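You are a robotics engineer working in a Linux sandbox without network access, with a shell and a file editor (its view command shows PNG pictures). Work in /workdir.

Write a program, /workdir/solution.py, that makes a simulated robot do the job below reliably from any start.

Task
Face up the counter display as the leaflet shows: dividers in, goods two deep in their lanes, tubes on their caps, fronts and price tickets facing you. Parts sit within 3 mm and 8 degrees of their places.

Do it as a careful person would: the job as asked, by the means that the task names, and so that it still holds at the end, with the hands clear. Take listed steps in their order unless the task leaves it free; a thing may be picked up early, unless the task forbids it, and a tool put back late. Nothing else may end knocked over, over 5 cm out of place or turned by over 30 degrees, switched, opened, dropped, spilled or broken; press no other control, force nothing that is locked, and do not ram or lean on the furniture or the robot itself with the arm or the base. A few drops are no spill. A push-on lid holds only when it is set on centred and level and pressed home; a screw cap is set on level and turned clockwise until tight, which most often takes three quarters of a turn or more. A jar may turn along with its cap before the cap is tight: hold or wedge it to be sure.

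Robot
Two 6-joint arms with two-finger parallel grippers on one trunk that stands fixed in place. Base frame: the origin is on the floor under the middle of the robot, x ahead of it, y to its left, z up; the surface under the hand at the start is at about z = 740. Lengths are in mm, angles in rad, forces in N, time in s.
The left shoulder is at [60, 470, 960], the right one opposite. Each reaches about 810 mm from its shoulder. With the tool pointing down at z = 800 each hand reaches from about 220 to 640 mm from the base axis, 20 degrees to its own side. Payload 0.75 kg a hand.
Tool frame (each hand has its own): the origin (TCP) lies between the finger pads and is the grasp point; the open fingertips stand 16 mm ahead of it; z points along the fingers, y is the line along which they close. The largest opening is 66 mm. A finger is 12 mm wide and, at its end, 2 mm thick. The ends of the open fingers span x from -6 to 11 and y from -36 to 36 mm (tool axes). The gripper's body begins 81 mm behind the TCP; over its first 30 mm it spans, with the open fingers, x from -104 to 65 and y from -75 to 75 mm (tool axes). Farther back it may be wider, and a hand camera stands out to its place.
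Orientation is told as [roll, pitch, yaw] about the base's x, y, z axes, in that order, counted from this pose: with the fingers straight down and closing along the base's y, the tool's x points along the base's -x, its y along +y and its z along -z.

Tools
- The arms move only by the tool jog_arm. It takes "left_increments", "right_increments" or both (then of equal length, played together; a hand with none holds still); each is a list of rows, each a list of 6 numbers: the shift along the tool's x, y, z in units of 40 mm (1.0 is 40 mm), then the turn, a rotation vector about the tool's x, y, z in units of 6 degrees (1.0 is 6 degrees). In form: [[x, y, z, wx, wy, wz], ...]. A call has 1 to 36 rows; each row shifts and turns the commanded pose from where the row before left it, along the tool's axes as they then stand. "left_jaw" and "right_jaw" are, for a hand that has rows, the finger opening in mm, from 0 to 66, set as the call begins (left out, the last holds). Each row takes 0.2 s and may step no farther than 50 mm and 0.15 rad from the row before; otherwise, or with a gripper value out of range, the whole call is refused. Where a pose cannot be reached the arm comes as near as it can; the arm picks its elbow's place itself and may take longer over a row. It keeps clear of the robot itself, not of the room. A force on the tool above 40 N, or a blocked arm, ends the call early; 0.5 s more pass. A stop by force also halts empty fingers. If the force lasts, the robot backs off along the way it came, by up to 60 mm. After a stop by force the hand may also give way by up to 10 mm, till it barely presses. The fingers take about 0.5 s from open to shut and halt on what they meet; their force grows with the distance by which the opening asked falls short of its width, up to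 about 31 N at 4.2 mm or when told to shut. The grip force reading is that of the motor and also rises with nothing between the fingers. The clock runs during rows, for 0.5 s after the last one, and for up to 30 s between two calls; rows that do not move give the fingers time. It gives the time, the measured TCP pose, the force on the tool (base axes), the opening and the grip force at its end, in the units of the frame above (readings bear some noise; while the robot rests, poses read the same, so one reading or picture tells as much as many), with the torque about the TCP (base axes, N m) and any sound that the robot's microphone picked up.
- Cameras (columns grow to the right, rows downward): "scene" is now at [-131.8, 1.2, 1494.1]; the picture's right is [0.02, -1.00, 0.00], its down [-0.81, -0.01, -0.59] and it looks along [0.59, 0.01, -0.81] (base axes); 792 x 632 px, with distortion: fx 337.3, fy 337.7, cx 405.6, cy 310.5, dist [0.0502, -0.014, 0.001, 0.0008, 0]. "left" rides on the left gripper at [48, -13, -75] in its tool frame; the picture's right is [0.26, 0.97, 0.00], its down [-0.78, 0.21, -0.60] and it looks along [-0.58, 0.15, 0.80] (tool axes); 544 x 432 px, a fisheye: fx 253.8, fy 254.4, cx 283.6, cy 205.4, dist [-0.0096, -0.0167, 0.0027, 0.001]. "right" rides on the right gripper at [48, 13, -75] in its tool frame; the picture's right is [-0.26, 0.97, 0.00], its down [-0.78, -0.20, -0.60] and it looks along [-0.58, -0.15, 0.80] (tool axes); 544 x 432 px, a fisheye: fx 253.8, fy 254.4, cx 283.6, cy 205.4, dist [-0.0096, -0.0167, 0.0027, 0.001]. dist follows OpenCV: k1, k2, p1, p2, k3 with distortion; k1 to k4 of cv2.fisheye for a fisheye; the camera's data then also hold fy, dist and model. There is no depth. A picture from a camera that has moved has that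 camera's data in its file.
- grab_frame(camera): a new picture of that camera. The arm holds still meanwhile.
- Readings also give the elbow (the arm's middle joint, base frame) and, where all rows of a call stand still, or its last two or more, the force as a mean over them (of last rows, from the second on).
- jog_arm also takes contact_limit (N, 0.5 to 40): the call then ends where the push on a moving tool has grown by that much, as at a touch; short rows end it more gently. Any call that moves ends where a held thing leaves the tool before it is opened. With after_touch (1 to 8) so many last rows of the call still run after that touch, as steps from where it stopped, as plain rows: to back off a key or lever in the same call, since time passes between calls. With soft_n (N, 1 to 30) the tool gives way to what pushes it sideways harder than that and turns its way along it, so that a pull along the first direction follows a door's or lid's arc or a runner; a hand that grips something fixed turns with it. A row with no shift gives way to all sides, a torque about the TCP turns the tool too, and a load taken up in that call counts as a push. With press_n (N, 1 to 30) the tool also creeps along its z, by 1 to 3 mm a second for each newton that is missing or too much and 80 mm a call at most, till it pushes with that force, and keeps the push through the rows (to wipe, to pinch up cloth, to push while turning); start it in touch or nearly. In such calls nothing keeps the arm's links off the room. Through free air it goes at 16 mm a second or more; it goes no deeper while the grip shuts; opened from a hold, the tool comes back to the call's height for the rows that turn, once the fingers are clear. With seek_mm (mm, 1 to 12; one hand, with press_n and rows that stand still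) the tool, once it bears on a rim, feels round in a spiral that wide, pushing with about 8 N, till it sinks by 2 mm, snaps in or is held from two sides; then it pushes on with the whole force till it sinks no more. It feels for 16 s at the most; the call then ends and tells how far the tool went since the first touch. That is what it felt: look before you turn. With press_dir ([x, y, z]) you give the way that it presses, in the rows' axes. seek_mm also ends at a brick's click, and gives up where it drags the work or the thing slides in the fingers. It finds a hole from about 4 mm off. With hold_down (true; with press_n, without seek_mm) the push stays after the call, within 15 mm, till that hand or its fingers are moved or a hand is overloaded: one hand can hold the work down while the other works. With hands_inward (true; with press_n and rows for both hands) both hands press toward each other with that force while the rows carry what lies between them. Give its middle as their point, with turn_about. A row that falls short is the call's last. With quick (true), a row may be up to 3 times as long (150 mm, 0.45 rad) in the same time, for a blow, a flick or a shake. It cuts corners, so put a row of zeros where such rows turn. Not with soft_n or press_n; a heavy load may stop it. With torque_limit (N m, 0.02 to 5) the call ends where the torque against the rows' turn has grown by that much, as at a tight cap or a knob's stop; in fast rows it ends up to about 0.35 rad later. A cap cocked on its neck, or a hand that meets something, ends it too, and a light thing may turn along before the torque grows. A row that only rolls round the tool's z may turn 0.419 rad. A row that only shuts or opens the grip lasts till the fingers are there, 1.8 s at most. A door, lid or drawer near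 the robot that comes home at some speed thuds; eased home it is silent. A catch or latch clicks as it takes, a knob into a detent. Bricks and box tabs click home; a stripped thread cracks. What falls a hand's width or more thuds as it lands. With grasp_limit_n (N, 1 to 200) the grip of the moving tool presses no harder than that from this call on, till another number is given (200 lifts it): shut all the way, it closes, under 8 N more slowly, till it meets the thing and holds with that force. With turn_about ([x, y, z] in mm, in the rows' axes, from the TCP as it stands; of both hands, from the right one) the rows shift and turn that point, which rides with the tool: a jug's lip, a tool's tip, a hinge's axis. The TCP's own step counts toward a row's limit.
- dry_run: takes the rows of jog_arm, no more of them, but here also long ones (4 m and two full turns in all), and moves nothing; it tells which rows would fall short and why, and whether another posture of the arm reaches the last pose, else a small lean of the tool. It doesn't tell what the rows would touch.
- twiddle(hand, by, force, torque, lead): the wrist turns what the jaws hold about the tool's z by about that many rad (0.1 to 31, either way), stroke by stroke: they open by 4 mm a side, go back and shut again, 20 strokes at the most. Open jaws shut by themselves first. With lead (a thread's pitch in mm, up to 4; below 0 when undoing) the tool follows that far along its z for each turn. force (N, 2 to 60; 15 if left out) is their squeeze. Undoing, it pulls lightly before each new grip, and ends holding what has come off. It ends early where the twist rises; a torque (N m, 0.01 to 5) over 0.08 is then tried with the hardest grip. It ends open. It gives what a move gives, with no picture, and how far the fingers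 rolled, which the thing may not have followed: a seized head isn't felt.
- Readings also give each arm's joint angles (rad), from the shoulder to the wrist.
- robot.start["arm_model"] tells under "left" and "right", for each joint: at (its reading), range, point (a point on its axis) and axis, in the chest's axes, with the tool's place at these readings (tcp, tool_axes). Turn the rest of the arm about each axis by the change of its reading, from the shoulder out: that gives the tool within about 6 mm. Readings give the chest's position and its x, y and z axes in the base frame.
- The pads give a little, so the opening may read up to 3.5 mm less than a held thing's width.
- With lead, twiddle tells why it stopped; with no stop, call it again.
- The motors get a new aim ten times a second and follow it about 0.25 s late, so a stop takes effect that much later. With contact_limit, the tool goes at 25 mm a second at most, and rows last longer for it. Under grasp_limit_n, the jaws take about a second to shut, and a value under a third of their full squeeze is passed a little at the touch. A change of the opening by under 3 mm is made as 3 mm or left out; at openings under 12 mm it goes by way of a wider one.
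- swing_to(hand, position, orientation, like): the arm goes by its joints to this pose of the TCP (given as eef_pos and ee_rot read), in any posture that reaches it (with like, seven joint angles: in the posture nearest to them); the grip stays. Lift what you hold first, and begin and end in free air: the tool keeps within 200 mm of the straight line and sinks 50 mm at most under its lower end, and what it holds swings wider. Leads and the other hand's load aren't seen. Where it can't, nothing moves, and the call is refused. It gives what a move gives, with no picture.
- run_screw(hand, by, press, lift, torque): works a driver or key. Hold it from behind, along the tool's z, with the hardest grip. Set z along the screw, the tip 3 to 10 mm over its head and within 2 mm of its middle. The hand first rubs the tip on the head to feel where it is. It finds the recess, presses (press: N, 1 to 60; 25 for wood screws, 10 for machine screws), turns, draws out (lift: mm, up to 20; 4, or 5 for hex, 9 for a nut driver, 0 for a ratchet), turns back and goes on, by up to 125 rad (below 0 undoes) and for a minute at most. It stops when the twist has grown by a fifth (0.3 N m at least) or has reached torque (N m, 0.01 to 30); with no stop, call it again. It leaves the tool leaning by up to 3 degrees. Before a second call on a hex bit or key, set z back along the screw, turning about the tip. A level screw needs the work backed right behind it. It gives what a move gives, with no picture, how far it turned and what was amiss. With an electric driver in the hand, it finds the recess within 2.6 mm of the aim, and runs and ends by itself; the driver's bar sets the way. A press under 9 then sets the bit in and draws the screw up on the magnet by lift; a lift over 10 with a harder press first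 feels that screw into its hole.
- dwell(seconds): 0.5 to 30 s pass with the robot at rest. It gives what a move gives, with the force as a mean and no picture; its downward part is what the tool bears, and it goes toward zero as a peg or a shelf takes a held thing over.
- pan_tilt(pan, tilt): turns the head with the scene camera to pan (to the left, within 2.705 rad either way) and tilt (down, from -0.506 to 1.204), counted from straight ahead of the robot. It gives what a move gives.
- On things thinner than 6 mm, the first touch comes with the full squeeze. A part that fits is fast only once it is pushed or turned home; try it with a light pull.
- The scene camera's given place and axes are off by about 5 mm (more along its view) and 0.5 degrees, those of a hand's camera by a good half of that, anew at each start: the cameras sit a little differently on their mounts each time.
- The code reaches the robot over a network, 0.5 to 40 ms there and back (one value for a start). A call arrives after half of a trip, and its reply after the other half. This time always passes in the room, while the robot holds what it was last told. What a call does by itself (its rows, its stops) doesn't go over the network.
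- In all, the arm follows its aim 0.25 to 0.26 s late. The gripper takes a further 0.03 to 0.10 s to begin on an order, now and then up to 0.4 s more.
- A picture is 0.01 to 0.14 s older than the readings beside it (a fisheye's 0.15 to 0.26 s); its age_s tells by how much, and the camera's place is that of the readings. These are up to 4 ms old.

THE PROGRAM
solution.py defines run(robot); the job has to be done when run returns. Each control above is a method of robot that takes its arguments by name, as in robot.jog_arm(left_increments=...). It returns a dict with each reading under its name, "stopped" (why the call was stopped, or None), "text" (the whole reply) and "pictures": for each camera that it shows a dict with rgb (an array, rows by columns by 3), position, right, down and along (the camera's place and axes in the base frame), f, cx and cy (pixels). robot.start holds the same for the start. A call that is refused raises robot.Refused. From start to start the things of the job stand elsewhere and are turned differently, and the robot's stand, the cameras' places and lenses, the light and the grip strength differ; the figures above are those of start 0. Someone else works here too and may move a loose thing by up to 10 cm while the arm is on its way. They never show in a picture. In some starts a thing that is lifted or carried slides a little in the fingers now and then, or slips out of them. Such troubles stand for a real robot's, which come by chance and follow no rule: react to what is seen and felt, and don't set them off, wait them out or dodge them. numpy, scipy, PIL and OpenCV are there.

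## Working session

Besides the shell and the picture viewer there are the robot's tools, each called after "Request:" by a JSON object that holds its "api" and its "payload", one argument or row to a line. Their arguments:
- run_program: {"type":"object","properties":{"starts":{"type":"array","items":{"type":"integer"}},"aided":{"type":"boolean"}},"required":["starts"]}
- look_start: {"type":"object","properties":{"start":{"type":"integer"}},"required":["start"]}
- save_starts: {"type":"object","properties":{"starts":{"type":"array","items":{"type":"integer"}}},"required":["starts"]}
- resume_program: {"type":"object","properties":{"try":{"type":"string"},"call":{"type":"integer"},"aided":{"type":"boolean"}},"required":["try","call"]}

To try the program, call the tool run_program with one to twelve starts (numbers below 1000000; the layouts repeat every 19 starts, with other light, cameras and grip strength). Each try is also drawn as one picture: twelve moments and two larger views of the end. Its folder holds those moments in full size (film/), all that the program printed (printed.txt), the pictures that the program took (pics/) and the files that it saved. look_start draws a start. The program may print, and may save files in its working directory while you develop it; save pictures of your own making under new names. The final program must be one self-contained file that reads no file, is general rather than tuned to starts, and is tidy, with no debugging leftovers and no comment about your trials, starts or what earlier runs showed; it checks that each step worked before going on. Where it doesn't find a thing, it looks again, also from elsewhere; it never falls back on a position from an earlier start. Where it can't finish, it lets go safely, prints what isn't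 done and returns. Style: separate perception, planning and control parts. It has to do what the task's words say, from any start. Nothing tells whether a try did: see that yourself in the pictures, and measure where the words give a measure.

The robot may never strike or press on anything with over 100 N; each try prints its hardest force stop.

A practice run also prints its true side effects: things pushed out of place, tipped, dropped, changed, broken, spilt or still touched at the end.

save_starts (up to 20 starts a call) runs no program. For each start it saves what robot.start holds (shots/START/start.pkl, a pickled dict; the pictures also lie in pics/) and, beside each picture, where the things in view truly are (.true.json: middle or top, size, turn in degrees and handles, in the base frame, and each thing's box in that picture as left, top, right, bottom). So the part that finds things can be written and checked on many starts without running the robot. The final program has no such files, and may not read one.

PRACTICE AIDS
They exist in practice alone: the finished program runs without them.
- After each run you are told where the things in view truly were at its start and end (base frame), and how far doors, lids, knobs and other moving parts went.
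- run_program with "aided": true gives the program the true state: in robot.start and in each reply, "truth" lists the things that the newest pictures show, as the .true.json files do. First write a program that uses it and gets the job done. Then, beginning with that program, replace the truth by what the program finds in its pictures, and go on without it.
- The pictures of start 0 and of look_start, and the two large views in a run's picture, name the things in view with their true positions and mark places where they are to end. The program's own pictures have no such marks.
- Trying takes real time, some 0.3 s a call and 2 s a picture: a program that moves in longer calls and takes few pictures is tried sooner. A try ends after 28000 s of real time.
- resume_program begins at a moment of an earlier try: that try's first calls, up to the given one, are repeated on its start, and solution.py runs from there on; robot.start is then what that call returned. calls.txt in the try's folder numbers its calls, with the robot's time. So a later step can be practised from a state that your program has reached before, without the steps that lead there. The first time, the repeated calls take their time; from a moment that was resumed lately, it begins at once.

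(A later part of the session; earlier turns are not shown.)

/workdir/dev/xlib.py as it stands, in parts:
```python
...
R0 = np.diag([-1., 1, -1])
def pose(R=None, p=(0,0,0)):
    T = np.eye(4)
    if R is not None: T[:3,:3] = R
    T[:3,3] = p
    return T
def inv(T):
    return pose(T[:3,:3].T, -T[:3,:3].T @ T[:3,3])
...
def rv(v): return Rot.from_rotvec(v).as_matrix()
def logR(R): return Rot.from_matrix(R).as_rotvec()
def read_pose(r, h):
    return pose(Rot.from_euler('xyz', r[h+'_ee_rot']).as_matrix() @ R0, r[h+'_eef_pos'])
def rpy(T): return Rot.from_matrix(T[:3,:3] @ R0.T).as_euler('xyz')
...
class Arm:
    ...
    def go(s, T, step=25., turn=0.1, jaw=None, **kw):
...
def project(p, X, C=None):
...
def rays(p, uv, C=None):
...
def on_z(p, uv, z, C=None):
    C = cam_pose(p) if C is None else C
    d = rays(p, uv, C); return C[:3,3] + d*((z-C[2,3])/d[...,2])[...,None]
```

View /workdir/v/a.png

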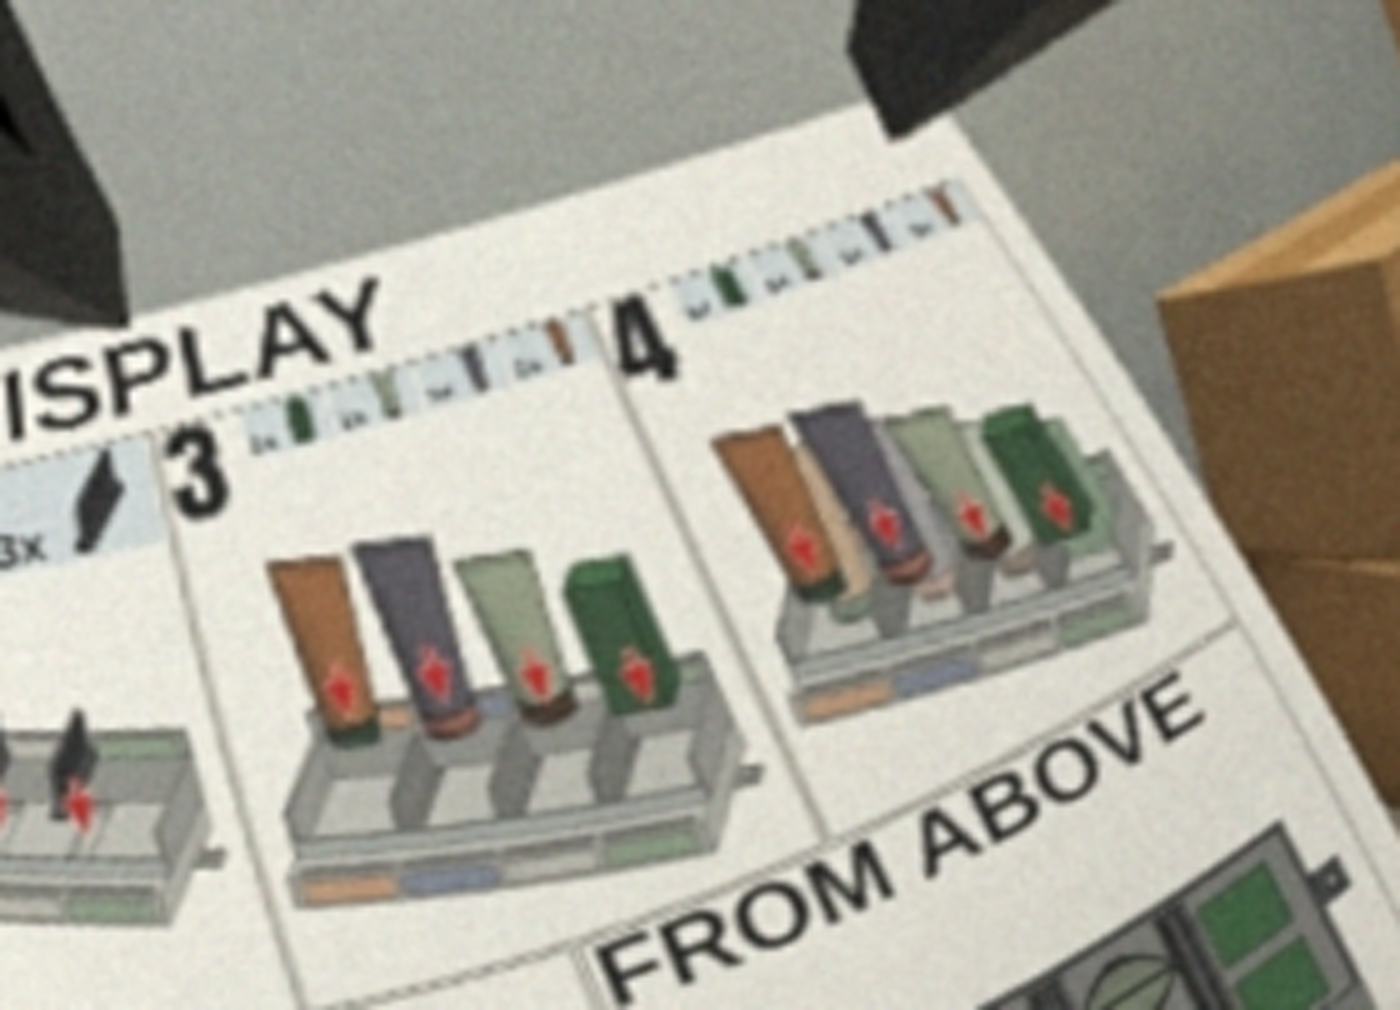

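```bash
cd /workdir/dev && cat >> xlib.py <<'EOF'
SIDE = {'left': -1., 'right': 1.}
UPPER, BEND, FORE, HAND = 305.9, np.arctan2(60, 300), 300., 199.7
QLO = np.array([-3.054, -1.815, 0.035, -3.054, -1.833, -3.054]); QHI = np.array([3.054, 1.222, 3.107, 3.054, 2.199, 3.054])
def Rz(a): c, s = np.cos(a), np.sin(a); return np.array([[c,-s,0],[s,c,0],[0,0,1.]])
def Ry(a): c, s = np.cos(a), np.sin(a); return np.array([[c,0,s],[0,1,0],[-s,0,c]])
def Rx(a): c, s = np.cos(a), np.sin(a); return np.array([[1,0,0],[0,c,-s],[0,s,c]])
def shoulder(h): return np.array([60., -470*SIDE[h], 960.])
def q6(r, h): return np.delete(np.array(r[h+'_joint angles']), 2)
def fk(h, q):
    s = SIDE[h]; A = Rz(s*q[0])
    el = shoulder(h) + A @ Ry(q[1]+BEND) @ [0,0,UPPER]
    F = A @ Ry(q[1]+q[2]); w = el + F[:,2]*FORE
    R = F @ Rz(s*q[3]) @ Ry(q[4]) @ Rz(s*q[5])
    return pose(R, w + R[:,2]*HAND)
def ik(h, T):
    s = SIDE[h]; d = T[:3,3] - T[:3,2]*HAND - shoulder(h)
    D = np.linalg.norm(d); c = (D*D-UPPER**2-FORE**2)/(2*UPPER*FORE)
    if abs(c) > 1: return []
    e = np.arccos(c); az = np.arctan2(d[1], d[0])
    up = np.arctan2(np.hypot(d[0], d[1]), d[2]) - np.arctan2(FORE*np.sin(e), UPPER+FORE*np.cos(e))
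    W = (Rz(az) @ Ry(up+e)).T @ T[:3,:3]
    out = []
    for f in (1, -1):
        q = np.array([s*az, up-BEND, e+BEND, s*np.arctan2(f*W[1,2], f*W[0,2]), f*np.arccos(np.clip(W[2,2],-1,1)), s*np.arctan2(f*W[2,1], -f*W[2,0])])
        if (q > QLO).all() and (q < QHI).all(): out.append(q)
    return out
def P(x,y,z,pitch=0,yaw=0,roll=0):
    return pose(Rz(np.radians(yaw)) @ Ry(-np.radians(pitch)) @ R0 @ Rz(np.radians(roll)), [x,y,z])
EOF
python3 - <<'EOF'
exec(open('xlib.py').read())
for s in [0,3,7]:
    d=pickle.load(open(f'../shots/{s}/start.pkl','rb'))
    for h in ['left','right']:
        q=q6(d,h);T=read_pose(d,h);F=fk(h,q)
        print(F[:3,3]-T[:3,3],np.degrees(logR(F[:3,:3]@T[:3,:3].T)),[x-q for x in ik(h,T)][:1])
import re
for l in open('../runs/003_start7/printed.txt'):
    m=re.match(r'(\w+) t \S+ cmd \[(.*?)\] err \[(.*?)\] .* q (\[.*?\])',l)
    if m:
        q=np.delete(eval(m[4]),2); print(fk(m[1],q)[:3,3]-np.fromstring(m[2],sep=' ')-np.fromstring(m[3],sep=' '),end='')
print()
for s in range(19):
    import json
    for c in ['scene','left','right']:
        for t in json.load(open(f'../shots/{s}/pics/000_{c}.true.json'))['things']:
            if t['name']=='leaflet': print(s,t)
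d=pickle.load(open('../shots/18/start.pkl','rb'))
cv2.imwrite('../v/a.png',cv2.resize(d['pictures']['scene']['rgb'][60:420,130:690,::-1],None,fx=2,fy=2,interpolation=cv2.INTER_CUBIC))
EOF
pip list 2>/dev/null | head -40; which gcc g++ cc clang
```

```text
[-0.216 -0.703 -0.166] [-0.043  0.052  0.003] [array([-0.001, -0.002,  0.002, -0.001, -0.   , -0.001])]
[ 0.237 -0.037  0.101] [ 0.01   0.034 -0.002] [array([ 0.001, -0.001,  0.001, -0.001, -0.001,  0.001])]
[ 0.389 -0.896 -0.157] [-0.03   0.066 -0.056] [array([-0.001, -0.003,  0.003, -0.001, -0.001,  0.   ])]
[-0.096 -0.233 -0.516] [-0.031  0.102  0.01 ] [array([ 0.001,  0.   , -0.002, -0.001,  0.   ,  0.001])]
[-0.092 -0.407 -0.396] [-0.055  0.037 -0.113] [array([-0.   , -0.001, -0.   , -0.001,  0.001,  0.002])]
[ 0.171  0.173 -0.178] [ 0.032  0.036 -0.015] [array([ 0.   , -0.001,  0.001, -0.001,  0.   , -0.   ])]
[ 0.34  -0.251  0.077][0.693 0.081 0.187][ 0.341 -0.233  0.27 ][ 0.139  0.145 -0.335][ 0.269 -0.539 -0.773][ 0.079  0.728 -1.27 ][0.153 0.241 0.09 ][ 0.364  0.126 -0.17 ][-0.147  0.314 -0.705][ 0.256  0.441 -0.34 ][ 0.35  -0.111 -0.361][ 0.291 -0.192 -0.12 ][ 0.588 -0.022 -0.523][ 0.522  0.186 -0.077][0.703 0.2   0.114][0.428 0.398 0.033][-0.017  0.117  0.249]which: no gcc in (/usr/local/sbin:/usr/local/bin:/usr/sbin:/usr/bin:/sbin:/bin)
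which: no g++ in (/usr/local/sbin:/usr/local/bin:/usr/sbin:/usr/bin:/sbin:/bin)
which: no cc in (/usr/local/sbin:/usr/local/bin:/usr/sbin:/usr/bin:/sbin:/bin)
which: no clang in (/usr/local/sbin:/usr/local/bin:/usr/sbin:/usr/bin:/sbin:/bin)
```

View /workdir/v/a.png

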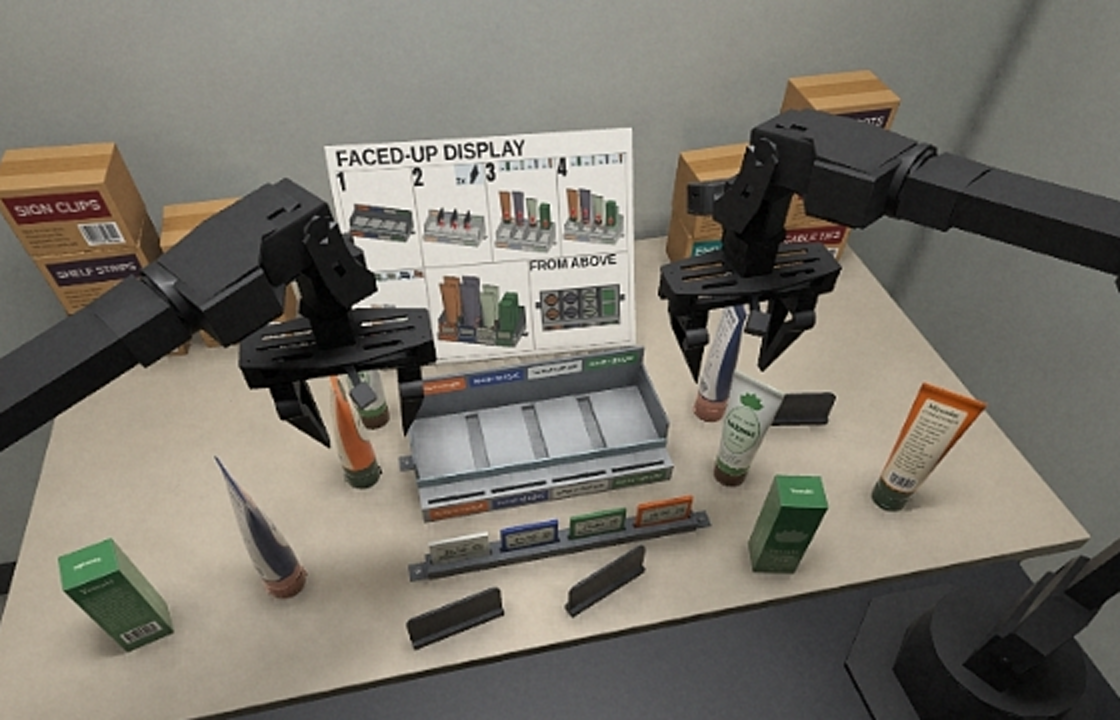

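```bash
cd /workdir/dev && cat >> xlib.py <<'EOF'
def grid(lo, hi, step=12):
    ax = [np.linspace(a, b, max(2, int(np.ceil((b-a)/step))+1)) for a, b in zip(lo, hi)]
    return np.stack(np.meshgrid(*ax), -1).reshape(-1, 3)
HANDPTS = np.vstack([grid([-6,-38,-15],[11,38,16]), grid([-15,-65,-81],[20,65,-15]), grid([-35,-75,-111],[35,75,-81]), grid([-104,-25,-150],[65,25,-81]), grid([35,-25,-90],[60,25,-62]), grid([-40,-35,-220],[40,35,-111])])
def boxdist(X, boxes):
    best = np.inf
    for c, size, yaw in boxes:
        d = np.abs((X-c) @ Rz(np.radians(yaw))) - np.array(size)/2
        best = min(best, (np.linalg.norm(np.maximum(d,0),axis=1)+np.minimum(d.max(1),0)).min())
    return best
def world_boxes(truth):
    B = [(np.array(t['centre']), t['size'], t['yaw']) for t in truth if t['name'] != 'leaflet']
    b = [t for t in truth if t['name'] == 'blue price ticket'][0]['centre']; x0, y0 = b[0]-408, b[1]-42.5
    B += [(np.array([565+x0, y0, 770]), (175, 345, 60), 0), (np.array([650+x0, y0, 795]), (12, 345, 110), 0), (np.array([595+x0, y0+168, 780]), (120, 10, 80), 0), (np.array([595+x0, y0-168, 780]), (120, 10, 80), 0), (np.array([600, 0, 640]), (1000, 2000, 200), 0)]
    return B, x0, y0
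def clear(T, B): return boxdist(HANDPTS @ T[:3,:3].T + T[:3,3], B)
def swing(arm, T, q=None):
    h = arm.h
    if q is None:
        qs = ik(h, T); q = min(qs, key=lambda x: np.abs(x-q6(arm.last, h)).sum())
    r = arm.robot.swing_to(hand=h, position=[float(v) for v in T[:3,3]], orientation=[float(v) for v in rpy(T)], like=[float(v) for v in np.insert(q, 2, 0)])
    arm.cmd = T.copy(); arm.last = r; M = read_pose(r, h)
    print(h, 'swing t', r['t'], 'cmd', T[:3,3], 'err', M[:3,3]-T[:3,3], np.degrees(logR(M[:3,:3] @ T[:3,:3].T)), 'dq', q6(r, h)-q, 'stop', r['stopped'])
    return r
def interp(A, B, n):
    w = logR(A[:3,:3].T @ B[:3,:3])
    return [pose(A[:3,:3] @ rv(w*i/n), A[:3,3]+(B[:3,3]-A[:3,3])*i/n) for i in range(1, n+1)]
def follow(h, q, Ts):
    for T in Ts:
        c = [x for x in ik(h, T) if np.abs(x-q).max() < 0.6]
        if not c: return None
        q = c[0]
    return q
EOF
cat > e2.py <<'EOF'
def plan():
    S = []
    S.append(('right', P(430, -80, 1100, 0, 0), None))
    S.append(('left', P(260, 60, 1130, 50, -45), 'left'))
    for roll in (45, 90, 135, -45): S.append(('right', P(430, -80, 1100, 0, 0, roll), 'left'))
    S.append(('right', P(430, -80, 1100, 0, 0, 45), 'jaw0'))
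    S.append(('right', P(430, -80, 1100, 0, 0, -45), 'left'))
    S.append(('right', P(430, -80, 1100, 0, 0, 0), 'jaw66'))
    S.append(('left', P(250, 300, 1100), None))
    for T in [P(600,-230,1050,30,20), P(680,-260,950,25,20), P(700,-270,900,25,10), P(710,-280,880,25,0), P(700,-200,900,30,10), P(690,-130,900,35,25), P(660,-150,1000,30,20), P(560,-150,1020,25,20)]:
        S.append(('right', T, 'right'))
    for T in [P(480,-150,1000,5,20), P(450,-150,950,10,20), P(430,-150,900,20,10), P(470,-100,880,15,30), P(480,-200,880,5,0), P(400,-220,870,25,0), P(390,-150,860,35,0), P(400,-60,870,35,0), P(330,-150,900,25,0), P(300,-150,900,30,0), P(440,-200,980,0,30), P(450,-200,1050,0,60,0)]:
        S.append(('right', T, 'right'))
    for T in [P(480,-200,1080,40,40,150), P(520,-170,1000,50,20,180), P(520,-170,920,55,15,180), P(520,-150,880,55,15,180), P(560,-110,890,55,15,180), P(520,-200,900,40,25,180), P(460,-150,900,35,25,180), P(400,-150,920,35,25,180), P(480,-150,1000,40,25,180),P(400,-300,1100,40,25,180)]:
        S.append(('right', T, 'right'))
    return S
def run(robot):
    A = {h: Arm(robot, h) for h in ('left', 'right')}
    log = []
    for h, T, what in plan():
        a = A[h]
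        if follow(h, q6(a.last, h), interp(a.cmd, T, 30)) is None: r = swing(a, T)
        else: r = a.go(T, jaw={'jaw0': 0, 'jaw66': 66}.get(what))
        if what:
            g = robot.grab_frame(camera='left' if what.startswith('jaw') else what); g.update({k: v for k, v in r.items() if k not in g}); log.append(g)
    pickle.dump(log, open('log.pkl', 'wb'))
EOF
cat xlib.py e2.py > ../solution.py
cat > chk.py <<'EOF'
import sys, json
exec(open('/workdir/solution.py').read())
s=int(sys.argv[1])
d=pickle.load(open(f'/workdir/shots/{s}/start.pkl','rb'))
T={}
for c in ['scene','left','right']:
    for t in json.load(open(f'/workdir/shots/{s}/pics/000_{c}.true.json'))['things']: T[(t['name'],tuple(t['centre']))]=t
B,x0,y0=world_boxes(list(T.values()))
cur={h:read_pose(d,h) for h in SIDE}; q={h:q6(d,h) for h in SIDE}
for h,T,w in plan():
    Ts=interp(cur[h],T,30); n=follow(h,q[h],Ts)
    print(h,T[:3,3],'swing' if n is None else 'line', 'clear %.0f %.0f'%(min(clear(t,B) for t in Ts),clear(T,B)), end=' ')
    if n is None:
        qs=ik(h,T)
        if not qs: print('NO IK'); continue
        n=min(qs,key=lambda x:np.abs(x-q[h]).sum())
    print(n); q[h]=n; cur[h]=T
EOF
python3 chk.py 18
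python3 - <<'EOF'
exec(open('xlib.py').read())
d=pickle.load(open('../shots/18/start.pkl','rb'));p=d['pictures']['scene']
f=lambda x,y:(130+(x+.5)/2-.5,60+(y+.5)/2-.5)
print(on_z(p,f(635,342),740),on_z(p,f(440,360),740),on_z(p,f(633,128),1005),on_z(p,f(325,146),1005),on_z(p,f(580,305),800))
EOF
```

```text
right [ 430.  -80. 1100.] swing clear 120 193 NO IK
left [ 260.   60. 1130.] line clear 88 195 [ 1.275 -0.146  1.741 -0.522  0.808  0.709]
right [ 430.  -80. 1100.] swing clear 120 191 NO IK
right [ 430.  -80. 1100.] swing clear 120 202 NO IK
right [ 430.  -80. 1100.] swing clear 121 203 NO IK
right [ 430.  -80. 1100.] swing clear 120 207 NO IK
right [ 430.  -80. 1100.] swing clear 120 191 NO IK
right [ 430.  -80. 1100.] swing clear 120 207 NO IK
right [ 430.  -80. 1100.] swing clear 120 193 NO IK
left [ 250.  300. 1100.] line clear 168 179 [ 0.73  -0.338  1.786  0.     1.694  0.73 ]
right [ 600. -230. 1050.] line clear 111 148 [ 0.432  0.483  1.004 -0.046  1.133  0.092]
right [ 680. -260.  950.] line clear 98 98 [ 0.323  0.897  0.572  0.012  1.237 -0.027]
right [ 700. -270.  900.] line clear 80 80 [ 0.321  1.023  0.494 -0.067  1.193  0.158]
right [ 710. -280.  880.] line clear 65 65 [ 0.324  1.156  0.297 -0.141  1.275  0.337]
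right [ 700. -200.  900.] swing clear 65 74 NO IK
right [ 690. -130.  900.] swing clear 61 61 NO IK
right [ 660. -150. 1000.] swing clear 68 137 NO IK
right [ 560. -150. 1020.] line clear 68 153 [ 0.605  0.57   0.932 -0.114  1.219  0.273]
right [ 480. -150. 1000.] line clear 153 164 [ 0.661  0.568  0.941 -0.027  1.549  0.312]
right [ 450. -150.  950.] line clear 132 132 [ 0.711  0.425  1.353 -0.066  1.2    0.381]
right [ 430. -150.  900.] line clear 81 81 [ 0.794  0.362  1.663 -0.268  0.847  0.771]
right [ 470. -100.  880.] line clear 62 62 [ 0.756  0.601  1.311 -0.072  0.975  0.265]
right [ 480. -200.  880.] line clear 62 63 [ 0.591  0.537  1.403 -0.054  1.13   0.612]
right [ 400. -220.  870.] line clear 55 59 [ 0.774  0.221  2.03  -0.521  0.636  1.158]
right [ 390. -150.  860.] line clear 54 54 [ 0.978  0.352  1.936 -0.864  0.676  1.623]
right [400. -60. 870.] line clear 54 57 [ 1.068  0.552  1.544 -0.722  0.863  1.5  ]
right [ 330. -150.  900.] line clear 60 90 [ 1.045  0.196  1.944 -0.513  0.841  1.361]
right [ 300. -150.  900.] line clear 86 86 [ 1.158  0.154  2.037 -0.661  0.841  1.581]
right [ 440. -200.  980.] line clear 89 126 [0.618 0.385 1.305 0.    1.451 0.094]
right [ 450. -200. 1050.] line clear 128 184 [ 0.606  0.42   1.016  0.     1.705 -0.442]
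right [ 480. -200. 1080.] line clear 160 175 [0.528 0.045 1.606 0.152 0.805 2.381]
right [ 520. -170. 1000.] swing clear 129 137 [ 0.664  0.217  1.735  2.511 -0.415  0.795]
right [ 520. -170.  920.] line clear 78 78 [ 0.706  0.357  1.88   1.553 -0.36   1.857]
right [ 520. -150.  880.] line clear 47 47 [ 0.743  0.476  1.845  1.374 -0.397  2.074]
right [ 560. -110.  890.] line clear 30 30 [ 0.749  0.6    1.569  1.741 -0.399  1.681]
right [ 520. -200.  900.] line clear 31 61 [ 0.561  0.345  1.824  2.858 -0.289  0.368]
right [ 460. -150.  900.] line clear 62 83 [ 0.742  0.315  1.83   2.725 -0.441  0.633]
right [ 400. -150.  920.] line clear 84 104 [ 0.855  0.163  1.981  2.618 -0.485  0.821]
right [ 480. -150. 1000.] line clear 106 163 [ 0.719  0.196  1.678  2.825 -0.613  0.481]
right [ 400. -300. 1100.] swing clear 156 176 NO IK
[ 718.896 -340.595  740.   ] [743.681 -31.254 740.   ] [ 858.391 -352.313 1005.   ] [ 898.12    72.505 1005.   ] [ 752.741 -256.55   800.   ]
```

```bash
cd /workdir/dev && sed -i 's/P(430, -80, 1100/P(400, -110, 1060/g; s/P(260, 60, 1130, 50, -45)/P(270, 20, 1130, 60, -45)/; s/P(700,-200,900,30,10), P(690,-130,900,35,25), P(660,-150,1000,30,20)/P(690,-200,880,35,10), P(680,-130,890,40,25), P(650,-160,980,35,20)/; s/,P(400,-300,1100,40,25,180)//' e2.py && cat xlib.py e2.py > ../solution.py && python3 chk.py 18 | head -18
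```

```text
right [ 400. -110. 1060.] line clear 119 194 [ 0.814  0.532  0.798 -0.     1.812  0.814]
left [ 270.   20. 1130.] line clear 88 200 [ 1.309 -0.063  1.745 -0.808  0.642  0.979]
right [ 400. -110. 1060.] line clear 191 191 [0.814 0.532 0.798 0.    1.812 1.599]
right [ 400. -110. 1060.] line clear 191 203 [0.814 0.532 0.798 0.    1.812 2.385]
right [ 400. -110. 1060.] swing clear 203 209 NO IK
right [ 400. -110. 1060.] line clear 191 213 [0.814 0.532 0.798 0.    1.812 0.029]
right [ 400. -110. 1060.] line clear 191 191 [0.814 0.532 0.798 0.    1.812 1.599]
right [ 400. -110. 1060.] line clear 191 213 [0.814 0.532 0.798 0.    1.812 0.029]
right [ 400. -110. 1060.] line clear 194 194 [0.814 0.532 0.798 0.    1.812 0.814]
left [ 250.  300. 1100.] line clear 164 179 [ 0.73  -0.338  1.786 -0.     1.694  0.73 ]
right [ 600. -230. 1050.] line clear 148 148 [ 0.432  0.483  1.004 -0.046  1.133  0.092]
right [ 680. -260.  950.] line clear 98 98 [ 0.323  0.897  0.572  0.012  1.237 -0.027]
right [ 700. -270.  900.] line clear 80 80 [ 0.321  1.023  0.494 -0.067  1.193  0.158]
right [ 710. -280.  880.] line clear 65 65 [ 0.324  1.156  0.297 -0.141  1.275  0.337]
right [ 690. -200.  880.] line clear 46 46 [ 0.45   0.942  0.778 -0.211  0.84   0.37 ]
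right [ 680. -130.  890.] line clear 45 45 [ 0.516  0.97   0.724 -0.075  0.752  0.116]
right [ 650. -160.  980.] line clear 48 115 [ 0.512  0.779  0.751 -0.11   1.01   0.192]
right [ 560. -150. 1020.] line clear 115 153 [ 0.605  0.57   0.932 -0.114  1.219  0.273]
```

```bash
cd /workdir/dev && sed -i 's/for roll in (45, 90, 135, -45)/for roll in (45, 90, -90, -45)/' e2.py && cat xlib.py e2.py > ../solution.py && python3 chk.py 18 | head -6
```

```text
right [ 400. -110. 1060.] line clear 119 194 [ 0.814  0.532  0.798 -0.     1.812  0.814]
left [ 270.   20. 1130.] line clear 88 200 [ 1.309 -0.063  1.745 -0.808  0.642  0.979]
right [ 400. -110. 1060.] line clear 191 191 [0.814 0.532 0.798 0.    1.812 1.599]
right [ 400. -110. 1060.] line clear 191 203 [0.814 0.532 0.798 0.    1.812 2.385]
right [ 400. -110. 1060.] line clear 191 207 [ 0.814  0.532  0.798  0.     1.812 -0.757]
right [ 400. -110. 1060.] line clear 207 213 [0.814 0.532 0.798 0.    1.812 0.029]
```

Request:
{"api": "run_program", "payload": {
  "starts": [18]
}}

```text
start 18: the program ran to its end; ended at 80 s after 76 calls; force stops 0; side effects: none; picture: runs/004_start18/film.png
truly, at the start (base frame, mm): lane divider middle [274.0, -5.0, 767.0], turned -168.0 degrees; lane divider middle [284.0, -185.0, 767.0], turned 22.0 degrees; lane divider middle [497.0, -513.0, 767.0], turned -11.0 degrees; orange tube middle [524.0, 86.0, 835.0], turned 6.0 degrees; orange tube middle [340.0, -585.0, 835.0], turned 46.0 degrees; orange price ticket middle [358.0, -278.0, 770.0], turned -90.0 degrees; navy tube middle [540.0, -412.0, 840.0], turned -7.0 degrees; navy tube middle [377.0, 185.0, 840.0], turned 25.0 degrees; blue price ticket middle [358.0, -108.0, 770.0], turned -90.0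 degrees; white tube middle [629.0, 65.0, 825.0], turned -135.0 degrees; white tube middle [422.0, -396.0, 825.0], turned -141.0 degrees; white price ticket middle [358.0, -23.0, 770.0], turned -90.0 degrees; green serum box middle [285.0, -397.0, 807.0], turned -105.0 degrees; green serum box middle [352.0, 339.0, 807.0], turned 106.0 degrees; green price ticket middle [358.0, -193.0, 770.0], turned -90.0 degrees
truly, at the end (base frame, mm): lane divider middle [274.0, -5.0, 767.0], turned -168.0 degrees; lane divider middle [284.0, -185.0, 767.0], turned 22.0 degrees; lane divider middle [497.0, -513.0, 767.0], turned -11.0 degrees; orange tube middle [524.0, 86.0, 835.0], turned 6.0 degrees; orange tube middle [340.0, -585.0, 835.0], turned 46.0 degrees; orange price ticket middle [358.0, -278.0, 770.0], turned -90.0 degrees; navy tube middle [540.0, -412.0, 840.0], turned -7.0 degrees; navy tube middle [377.0, 185.0, 840.0], turned 25.0 degrees; blue price ticket middle [358.0, -108.0, 770.0], turned -90.0 degrees; white tube middle [629.0, 65.0, 825.0], turned -135.0 degrees; white tube middle [422.0, -396.0, 825.0], turned -141.0 degrees; white price ticket middle [358.0, -23.0, 770.0], turned -90.0 degrees; green serum box middle [285.0, -397.0, 807.0], turned -105.0 degrees; green serum box middle [352.0, 339.0, 807.0], turned 106.0 degrees; green price ticket middle [358.0, -193.0, 770.0], turned -90.0 degrees; leaflet middle [810.0, -145.0, 873.0], turned -94.0 degrees
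33] q [0.972, 0.34, 0.0, 1.943, -0.85, 0.677, 1.604] F [-3.4, -4.1, 0.6] gap 65.5 stop None []
right t 54.7 cmd [400. -60. 870.] err [ 0.  -4.7 -0.5] [-0.234 -0.065  0.065] q [1.065, 0.545, 0.0, 1.56, -0.728, 0.859, 1.503] F [-3.0, -5.0, 0.1] gap 65.5 stop None []
right t 56.3 cmd [ 330. -150.  900.] err [ 0.7  1.2 -8.3] [-1.299  0.066  0.312] q [1.049, 0.225, 0.0, 1.934, -0.522, 0.845, 1.363] F [2.4, 5.2, -1.2] gap 65.5 stop None []
right t 57.3 cmd [ 300. -150.  900.] err [ 1.6 -0.5 -7.4] [-1.047  0.488 -0.081] q [1.154, 0.178, 0.0, 2.03, -0.66, 0.841, 1.574] F [2.7, 4.7, -1.0] gap 65.5 stop None []
right t 59.5 cmd [ 440. -200.  980.] err [-2.9 -2.3 -0.2] [-0.262 -0.349 -0.092] q [0.621, 0.372, 0.0, 1.328, -0.007, 1.44, 0.099] F [-5.1, -3.4, -1.7] gap 65.5 stop None []
right t 61.2 cmd [ 450. -200. 1050.] err [-2.   0.2  0.5] [-0.198  0.115 -0.183] q [0.609, 0.419, 0.0, 1.016, -0.002, 1.71, -0.436] F [-7.0, -5.4, -4.8] gap 65.5 stop None []
right t 67.8 cmd [ 480. -200. 1080.] err [  3.6   1.2 -10.7] [-0.825  1.091  0.151] q [0.527, 0.073, 0.0, 1.597, 0.152, 0.81, 2.377] F [6.4, 2.8, 1.7] gap 65.5 stop None []
right swing t 71.2 cmd [ 520. -170. 1000.] err [ 1.1 -0.6 -1. ] [-0.043 -0.097 -0.   ] dq [-0.003  0.005 -0.002 -0.006  0.005  0.004] stop None
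right t 72.7 cmd [ 520. -170.  920.] err [ 0.7 -0.4 -1.9] [-0.038  0.401 -0.09 ] q [0.703, 0.363, 0.0, 1.874, 1.567, -0.358, 1.843] F [1.9, 0.0, 2.1] gap 65.5 stop None []
right t 73.6 cmd [ 520. -150.  880.] err [-4.  -4.6 -6.3] [-0.539  1.096  0.006] q [0.74, 0.475, 0.0, 1.861, 1.384, -0.391, 2.065] F [-4.4, -3.9, 2.1] gap 65.5 stop None []
right t 74.8 cmd [ 560. -110.  890.] err [ -3.8  -5.8 -10.8] [-0.722  0.867  0.137] q [0.744, 0.604, 0.0, 1.595, 1.71, -0.391, 1.71] F [-5.1, -5.1, 1.4] gap 65.5 stop None []
right t 76.2 cmd [ 520. -200.  900.] err [ -2.4   0.6 -20.3] [-1.456  1.411  0.125] q [0.567, 0.386, 0.0, 1.822, 2.824, -0.284, 0.398] F [4.3, 2.9, -1.7] gap 65.5 stop None []
right t 77.6 cmd [ 460. -150.  900.] err [ -2.4  -3.8 -22.6] [-1.748  2.145 -0.029] q [0.738, 0.358, 0.0, 1.831, 2.735, -0.442, 0.621] F [2.1, 0.4, -3.3] gap 65.5 stop None []
right t 78.7 cmd [ 400. -150.  920.] err [  2.1  -0.6 -15.5] [-1.291  1.411 -0.084] q [0.848, 0.204, 0.0, 1.97, 2.628, -0.483, 0.808] F [4.4, 2.9, -0.8] gap 65.5 stop None []
right t 80.3 cmd [ 480. -150. 1000.] err [ -4.5  -1.8 -10.8] [-0.79   1.156  0.292] q [0.721, 0.202, 0.0, 1.698, 2.831, -0.609, 0.475] F [-5.4, -3.5, -1.4] gap 65.5 stop None []
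```

```bash
cd /workdir; python3 - <<'EOF'
import cv2, numpy as np, pickle
log=pickle.load(open('runs/004_start18/log.pkl','rb'))
ims=[list(r['pictures'].values())[0]['rgb'][:,:,::-1] for r in log]
print(len(ims))
def tile(idx,name,rot=True,g=1):
    L=[]
    for i in idx:
        im=cv2.rotate(ims[i],cv2.ROTATE_180) if rot else ims[i].copy()
        im=(255*(im/255.)**g).astype(np.uint8)
        cv2.putText(im,str(i),(5,25),0,0.8,(0,255,255),2); L.append(im)
    while len(L)%3: L.append(np.zeros_like(L[0]))
    cv2.imwrite(name,np.vstack([np.hstack(L[i:i+3]) for i in range(0,len(L),3)]))
tile([0,1,2,3,4,6],'v/a.png',g=0.6)
tile([9,10,11,12,13,14],'v/b.png')
EOF
```

```text
37
```

View /workdir/v/a.png

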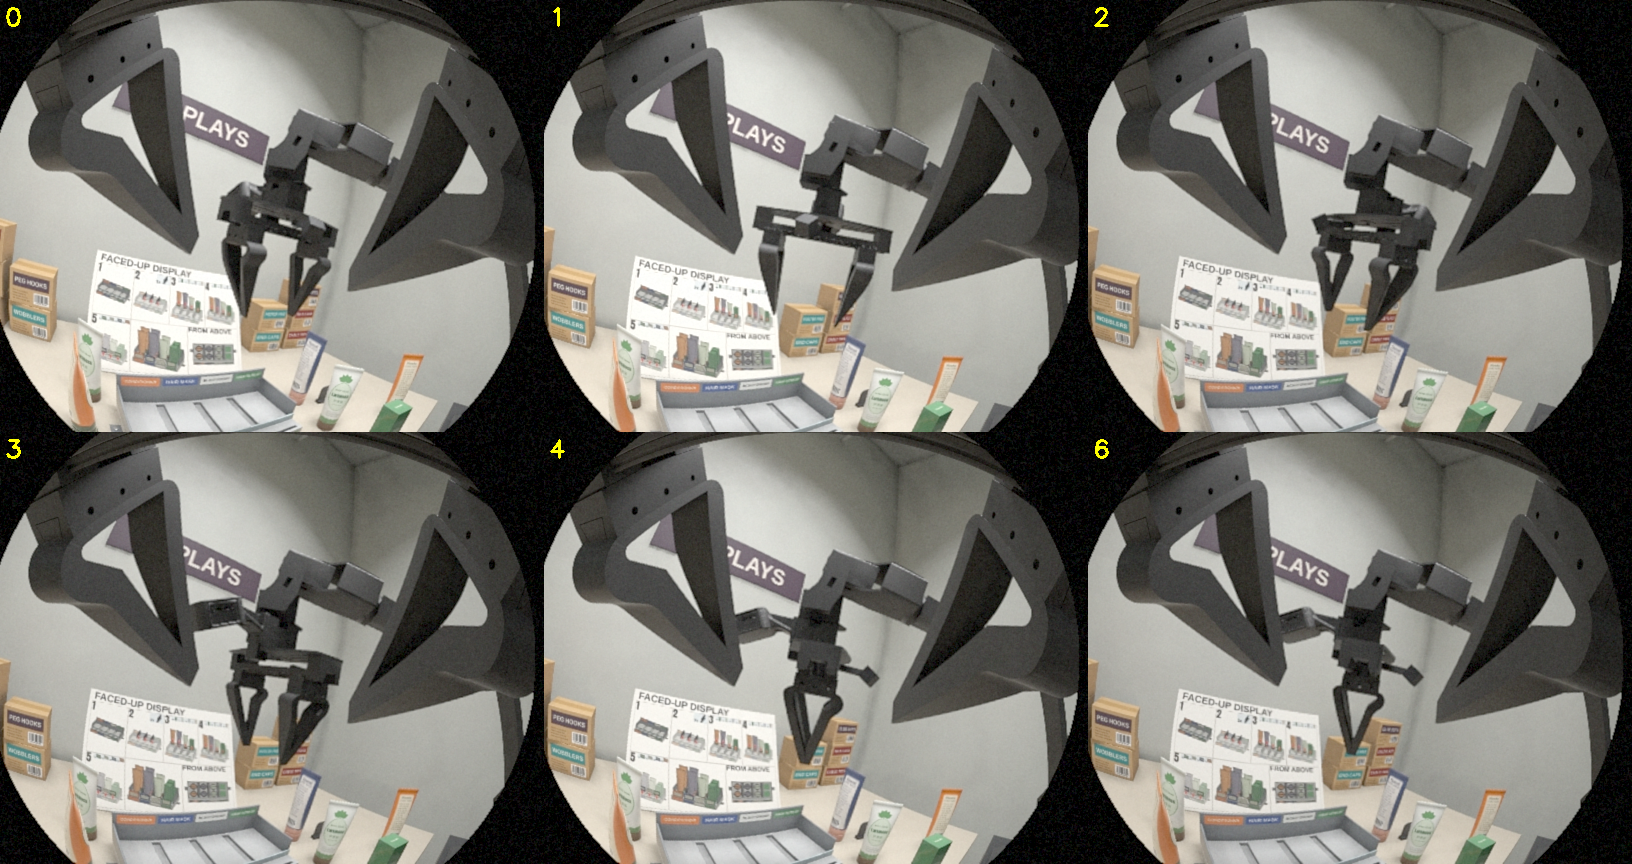

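View /workdir/v/b.png

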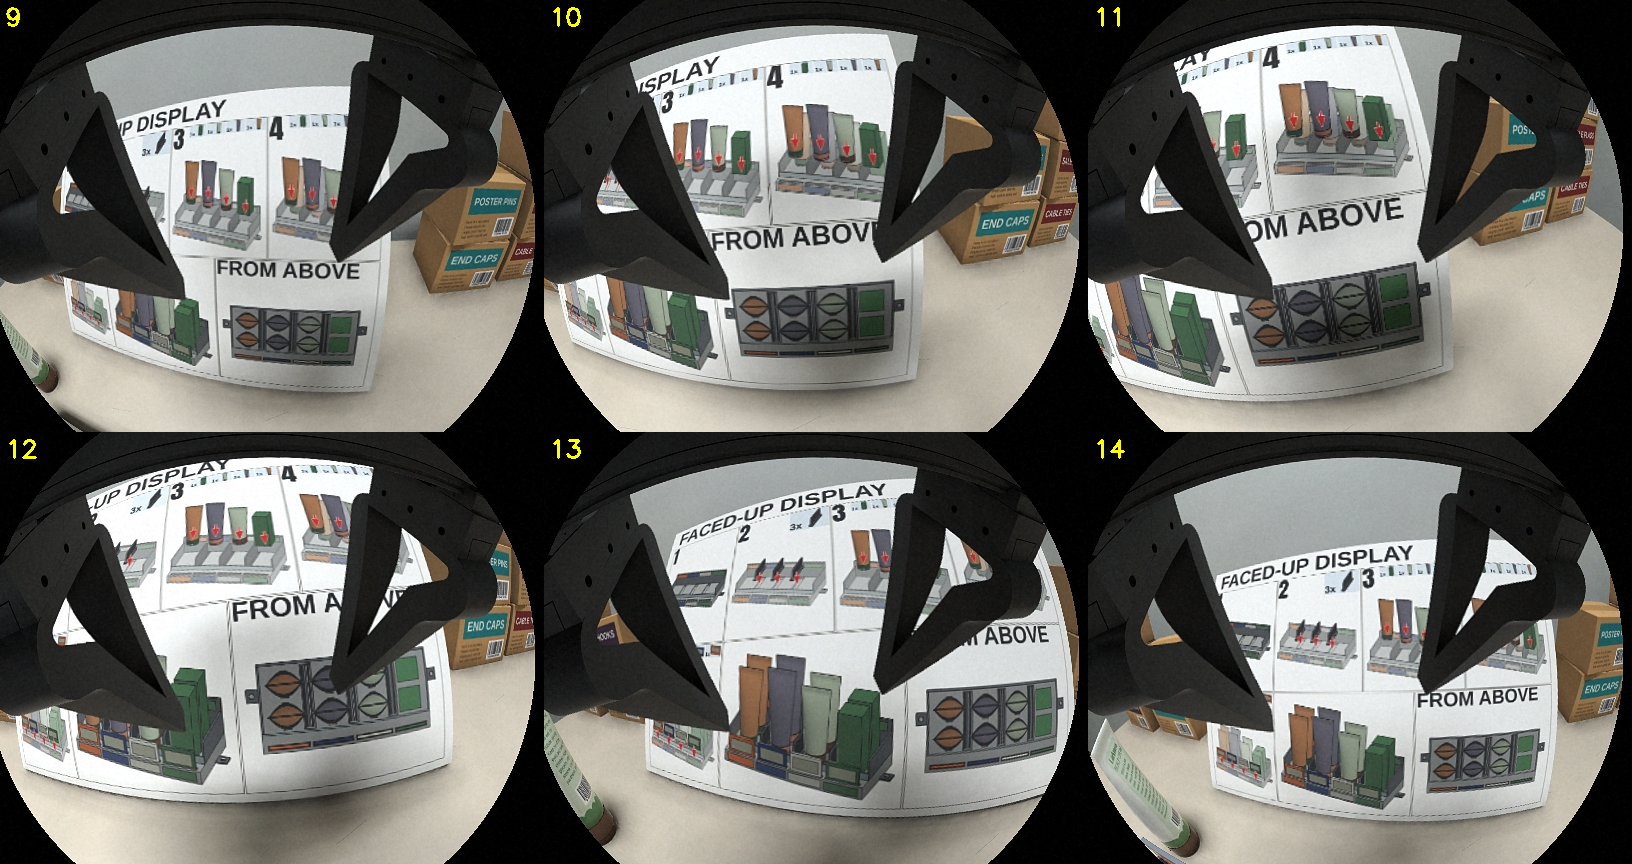

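```bash
cd /workdir/dev; python3 - <<'EOF'
exec(open('xlib.py').read())
log=pickle.load(open('../runs/004_start18/log.pkl','rb'))
pics=[list(r['pictures'].values())[0] for r in log]
# corners of the tray's outline in the rotated pictures (TL,TR,BR,BL)
cs={10:[(732,289),(890,280),(891,349),(727,358)],11:[(1238,287),(1415,262),(1422,340),(1247,367)],9:[(232,305),(361,309),(356,366),(229,364)],13:[(925,684),(1058,680),(1054,760),(925,773)]}
off={9:(0,0),10:(544,0),11:(1088,0),13:(544,432)}
W,H=340*4,170*4; m=120
def warp(p,Hm):
    xs,ys=np.meshgrid(np.arange(W+2*m),np.arange(H+2*m))
    d=np.stack([xs,ys,np.ones_like(xs)],-1)@Hm.T
    uv=project(p,d*np.sign(d[...,2:]),np.eye(4)).astype(np.float32)
    return cv2.remap(p['rgb'],uv[...,0],uv[...,1],cv2.INTER_CUBIC)
out=[]
for i in [10,11,9]:
    uv=np.array([[543-(x-off[i][0]),431-(y-off[i][1])] for x,y in cs[i]],float)
    d=rays(pics[i],uv,np.eye(4))
    Hm=cv2.getPerspectiveTransform(np.float32([[m,m],[m+W,m],[m+W,m+H],[m,m+H]]),np.float32(d[:,:2]/d[:,2:]))
    im=warp(pics[i],Hm)
    if out:
        g=lambda a:cv2.resize(cv2.GaussianBlur(cv2.cvtColor(a,cv2.COLOR_RGB2GRAY),(0,0),3),None,fx=.5,fy=.5).astype(np.float32)
        mask=np.ones(g(im).shape,np.uint8); mask[:200,:150]=0
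        cc,M=cv2.findTransformECC(g(out[0]),g(im),np.eye(3,dtype=np.float32),cv2.MOTION_HOMOGRAPHY,(3,200,1e-6),mask,1)
        S=np.diag([2,2,1.]); print(cc)
        im=warp(pics[i],Hm@S@M@np.linalg.inv(S))
    out.append(im)
a=(out[0].astype(float)+out[1])/2
np.save('plan.npy',a)
cv2.imwrite('../v/a.png',np.clip((a[:,:,::-1]/255)**0.7*255,0,255))
EOF
```

```text
0.9529390223769426
0.9811707710938601[ WARN:0@1.929] global loadsave.cpp:1063 imwrite_ Unsupported depth image for selected encoder is fallbacked to CV_8U.
```

View /workdir/v/a.png

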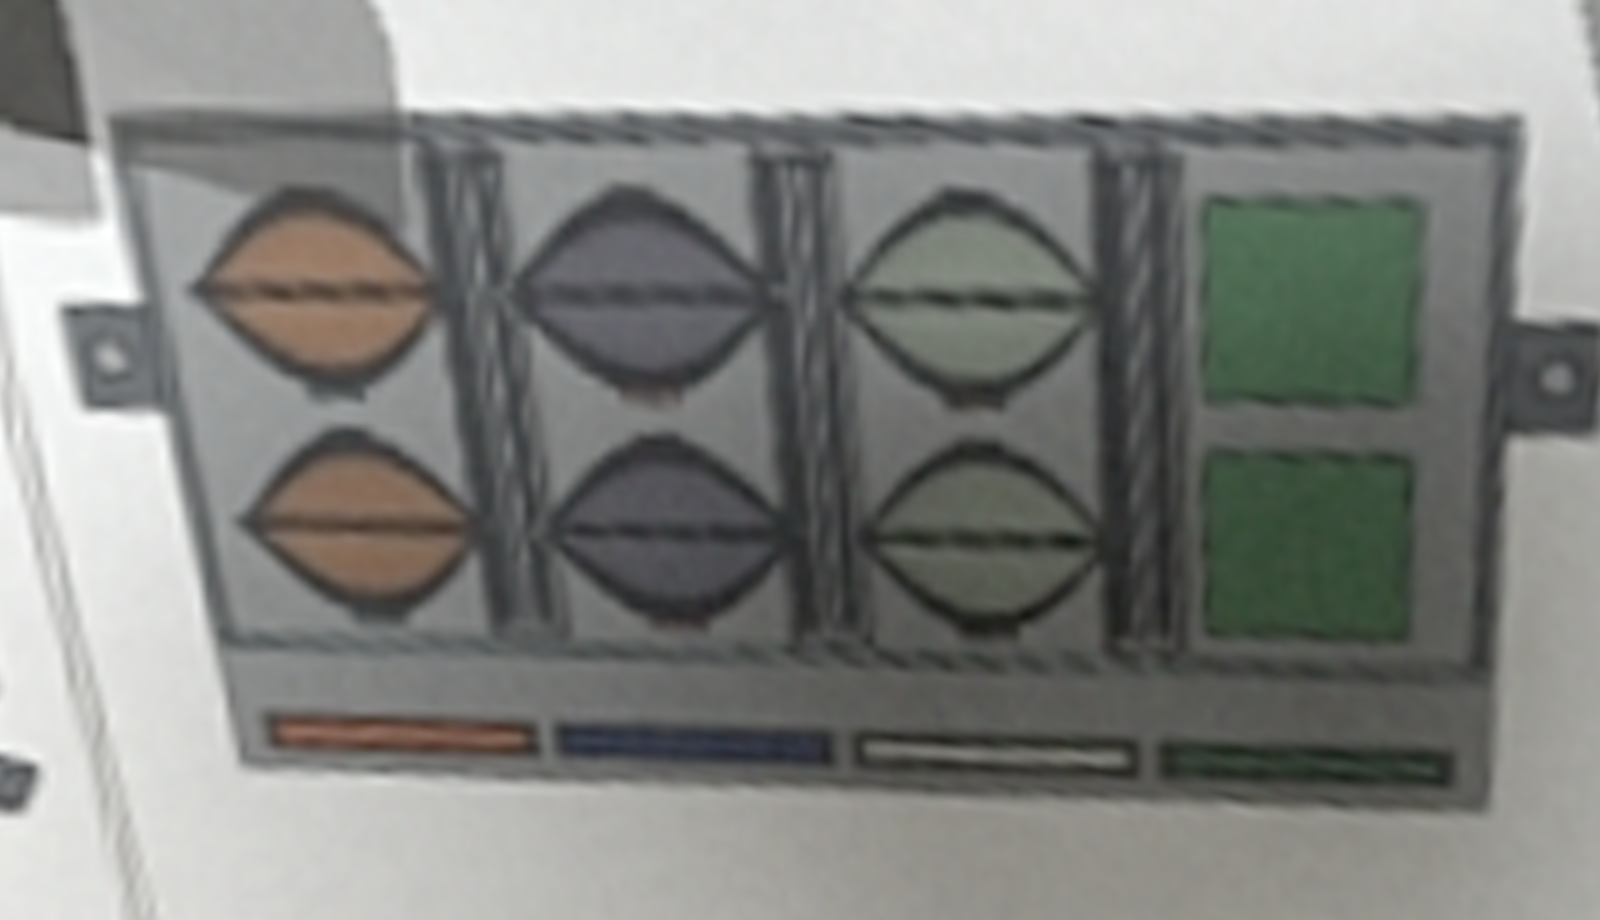

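```bash
cd /workdir/dev; python3 - <<'EOF'
exec(open('xlib.py').read())
a=np.load('plan.npy')
W,H=340*4,170*4; m=120
M=cv2.getPerspectiveTransform(np.float32([[112,113],[1523,118],[1487,808],[243,767]]),np.float32([[m,m],[m+W,m],[m+W,m+H],[m,m+H]]))
b=cv2.warpPerspective(a,M,(W+2*m,H+2*m),flags=cv2.INTER_CUBIC)
np.save('plan2.npy',b)
cv2.imwrite('../v/a.png',np.clip((b[:,:,::-1]/255).clip(0)**0.7*255,0,255).astype(np.uint8))
log=pickle.load(open('../runs/004_start18/log.pkl','rb'))
ims=[list(r['pictures'].values())[0]['rgb'][:,:,::-1] for r in log]
L=[]
for i in [18,21,22,25,28,29,30,31,33]:
    im=ims[i].copy() if i>=28 else cv2.rotate(ims[i],cv2.ROTATE_180)
    cv2.putText(im,str(i),(5,25),0,0.8,(0,255,255),2); L.append(im)
cv2.imwrite('../v/b.png',np.vstack([np.hstack(L[i:i+3]) for i in range(0,len(L),3)]))
EOF
```

```text
(no output)
```

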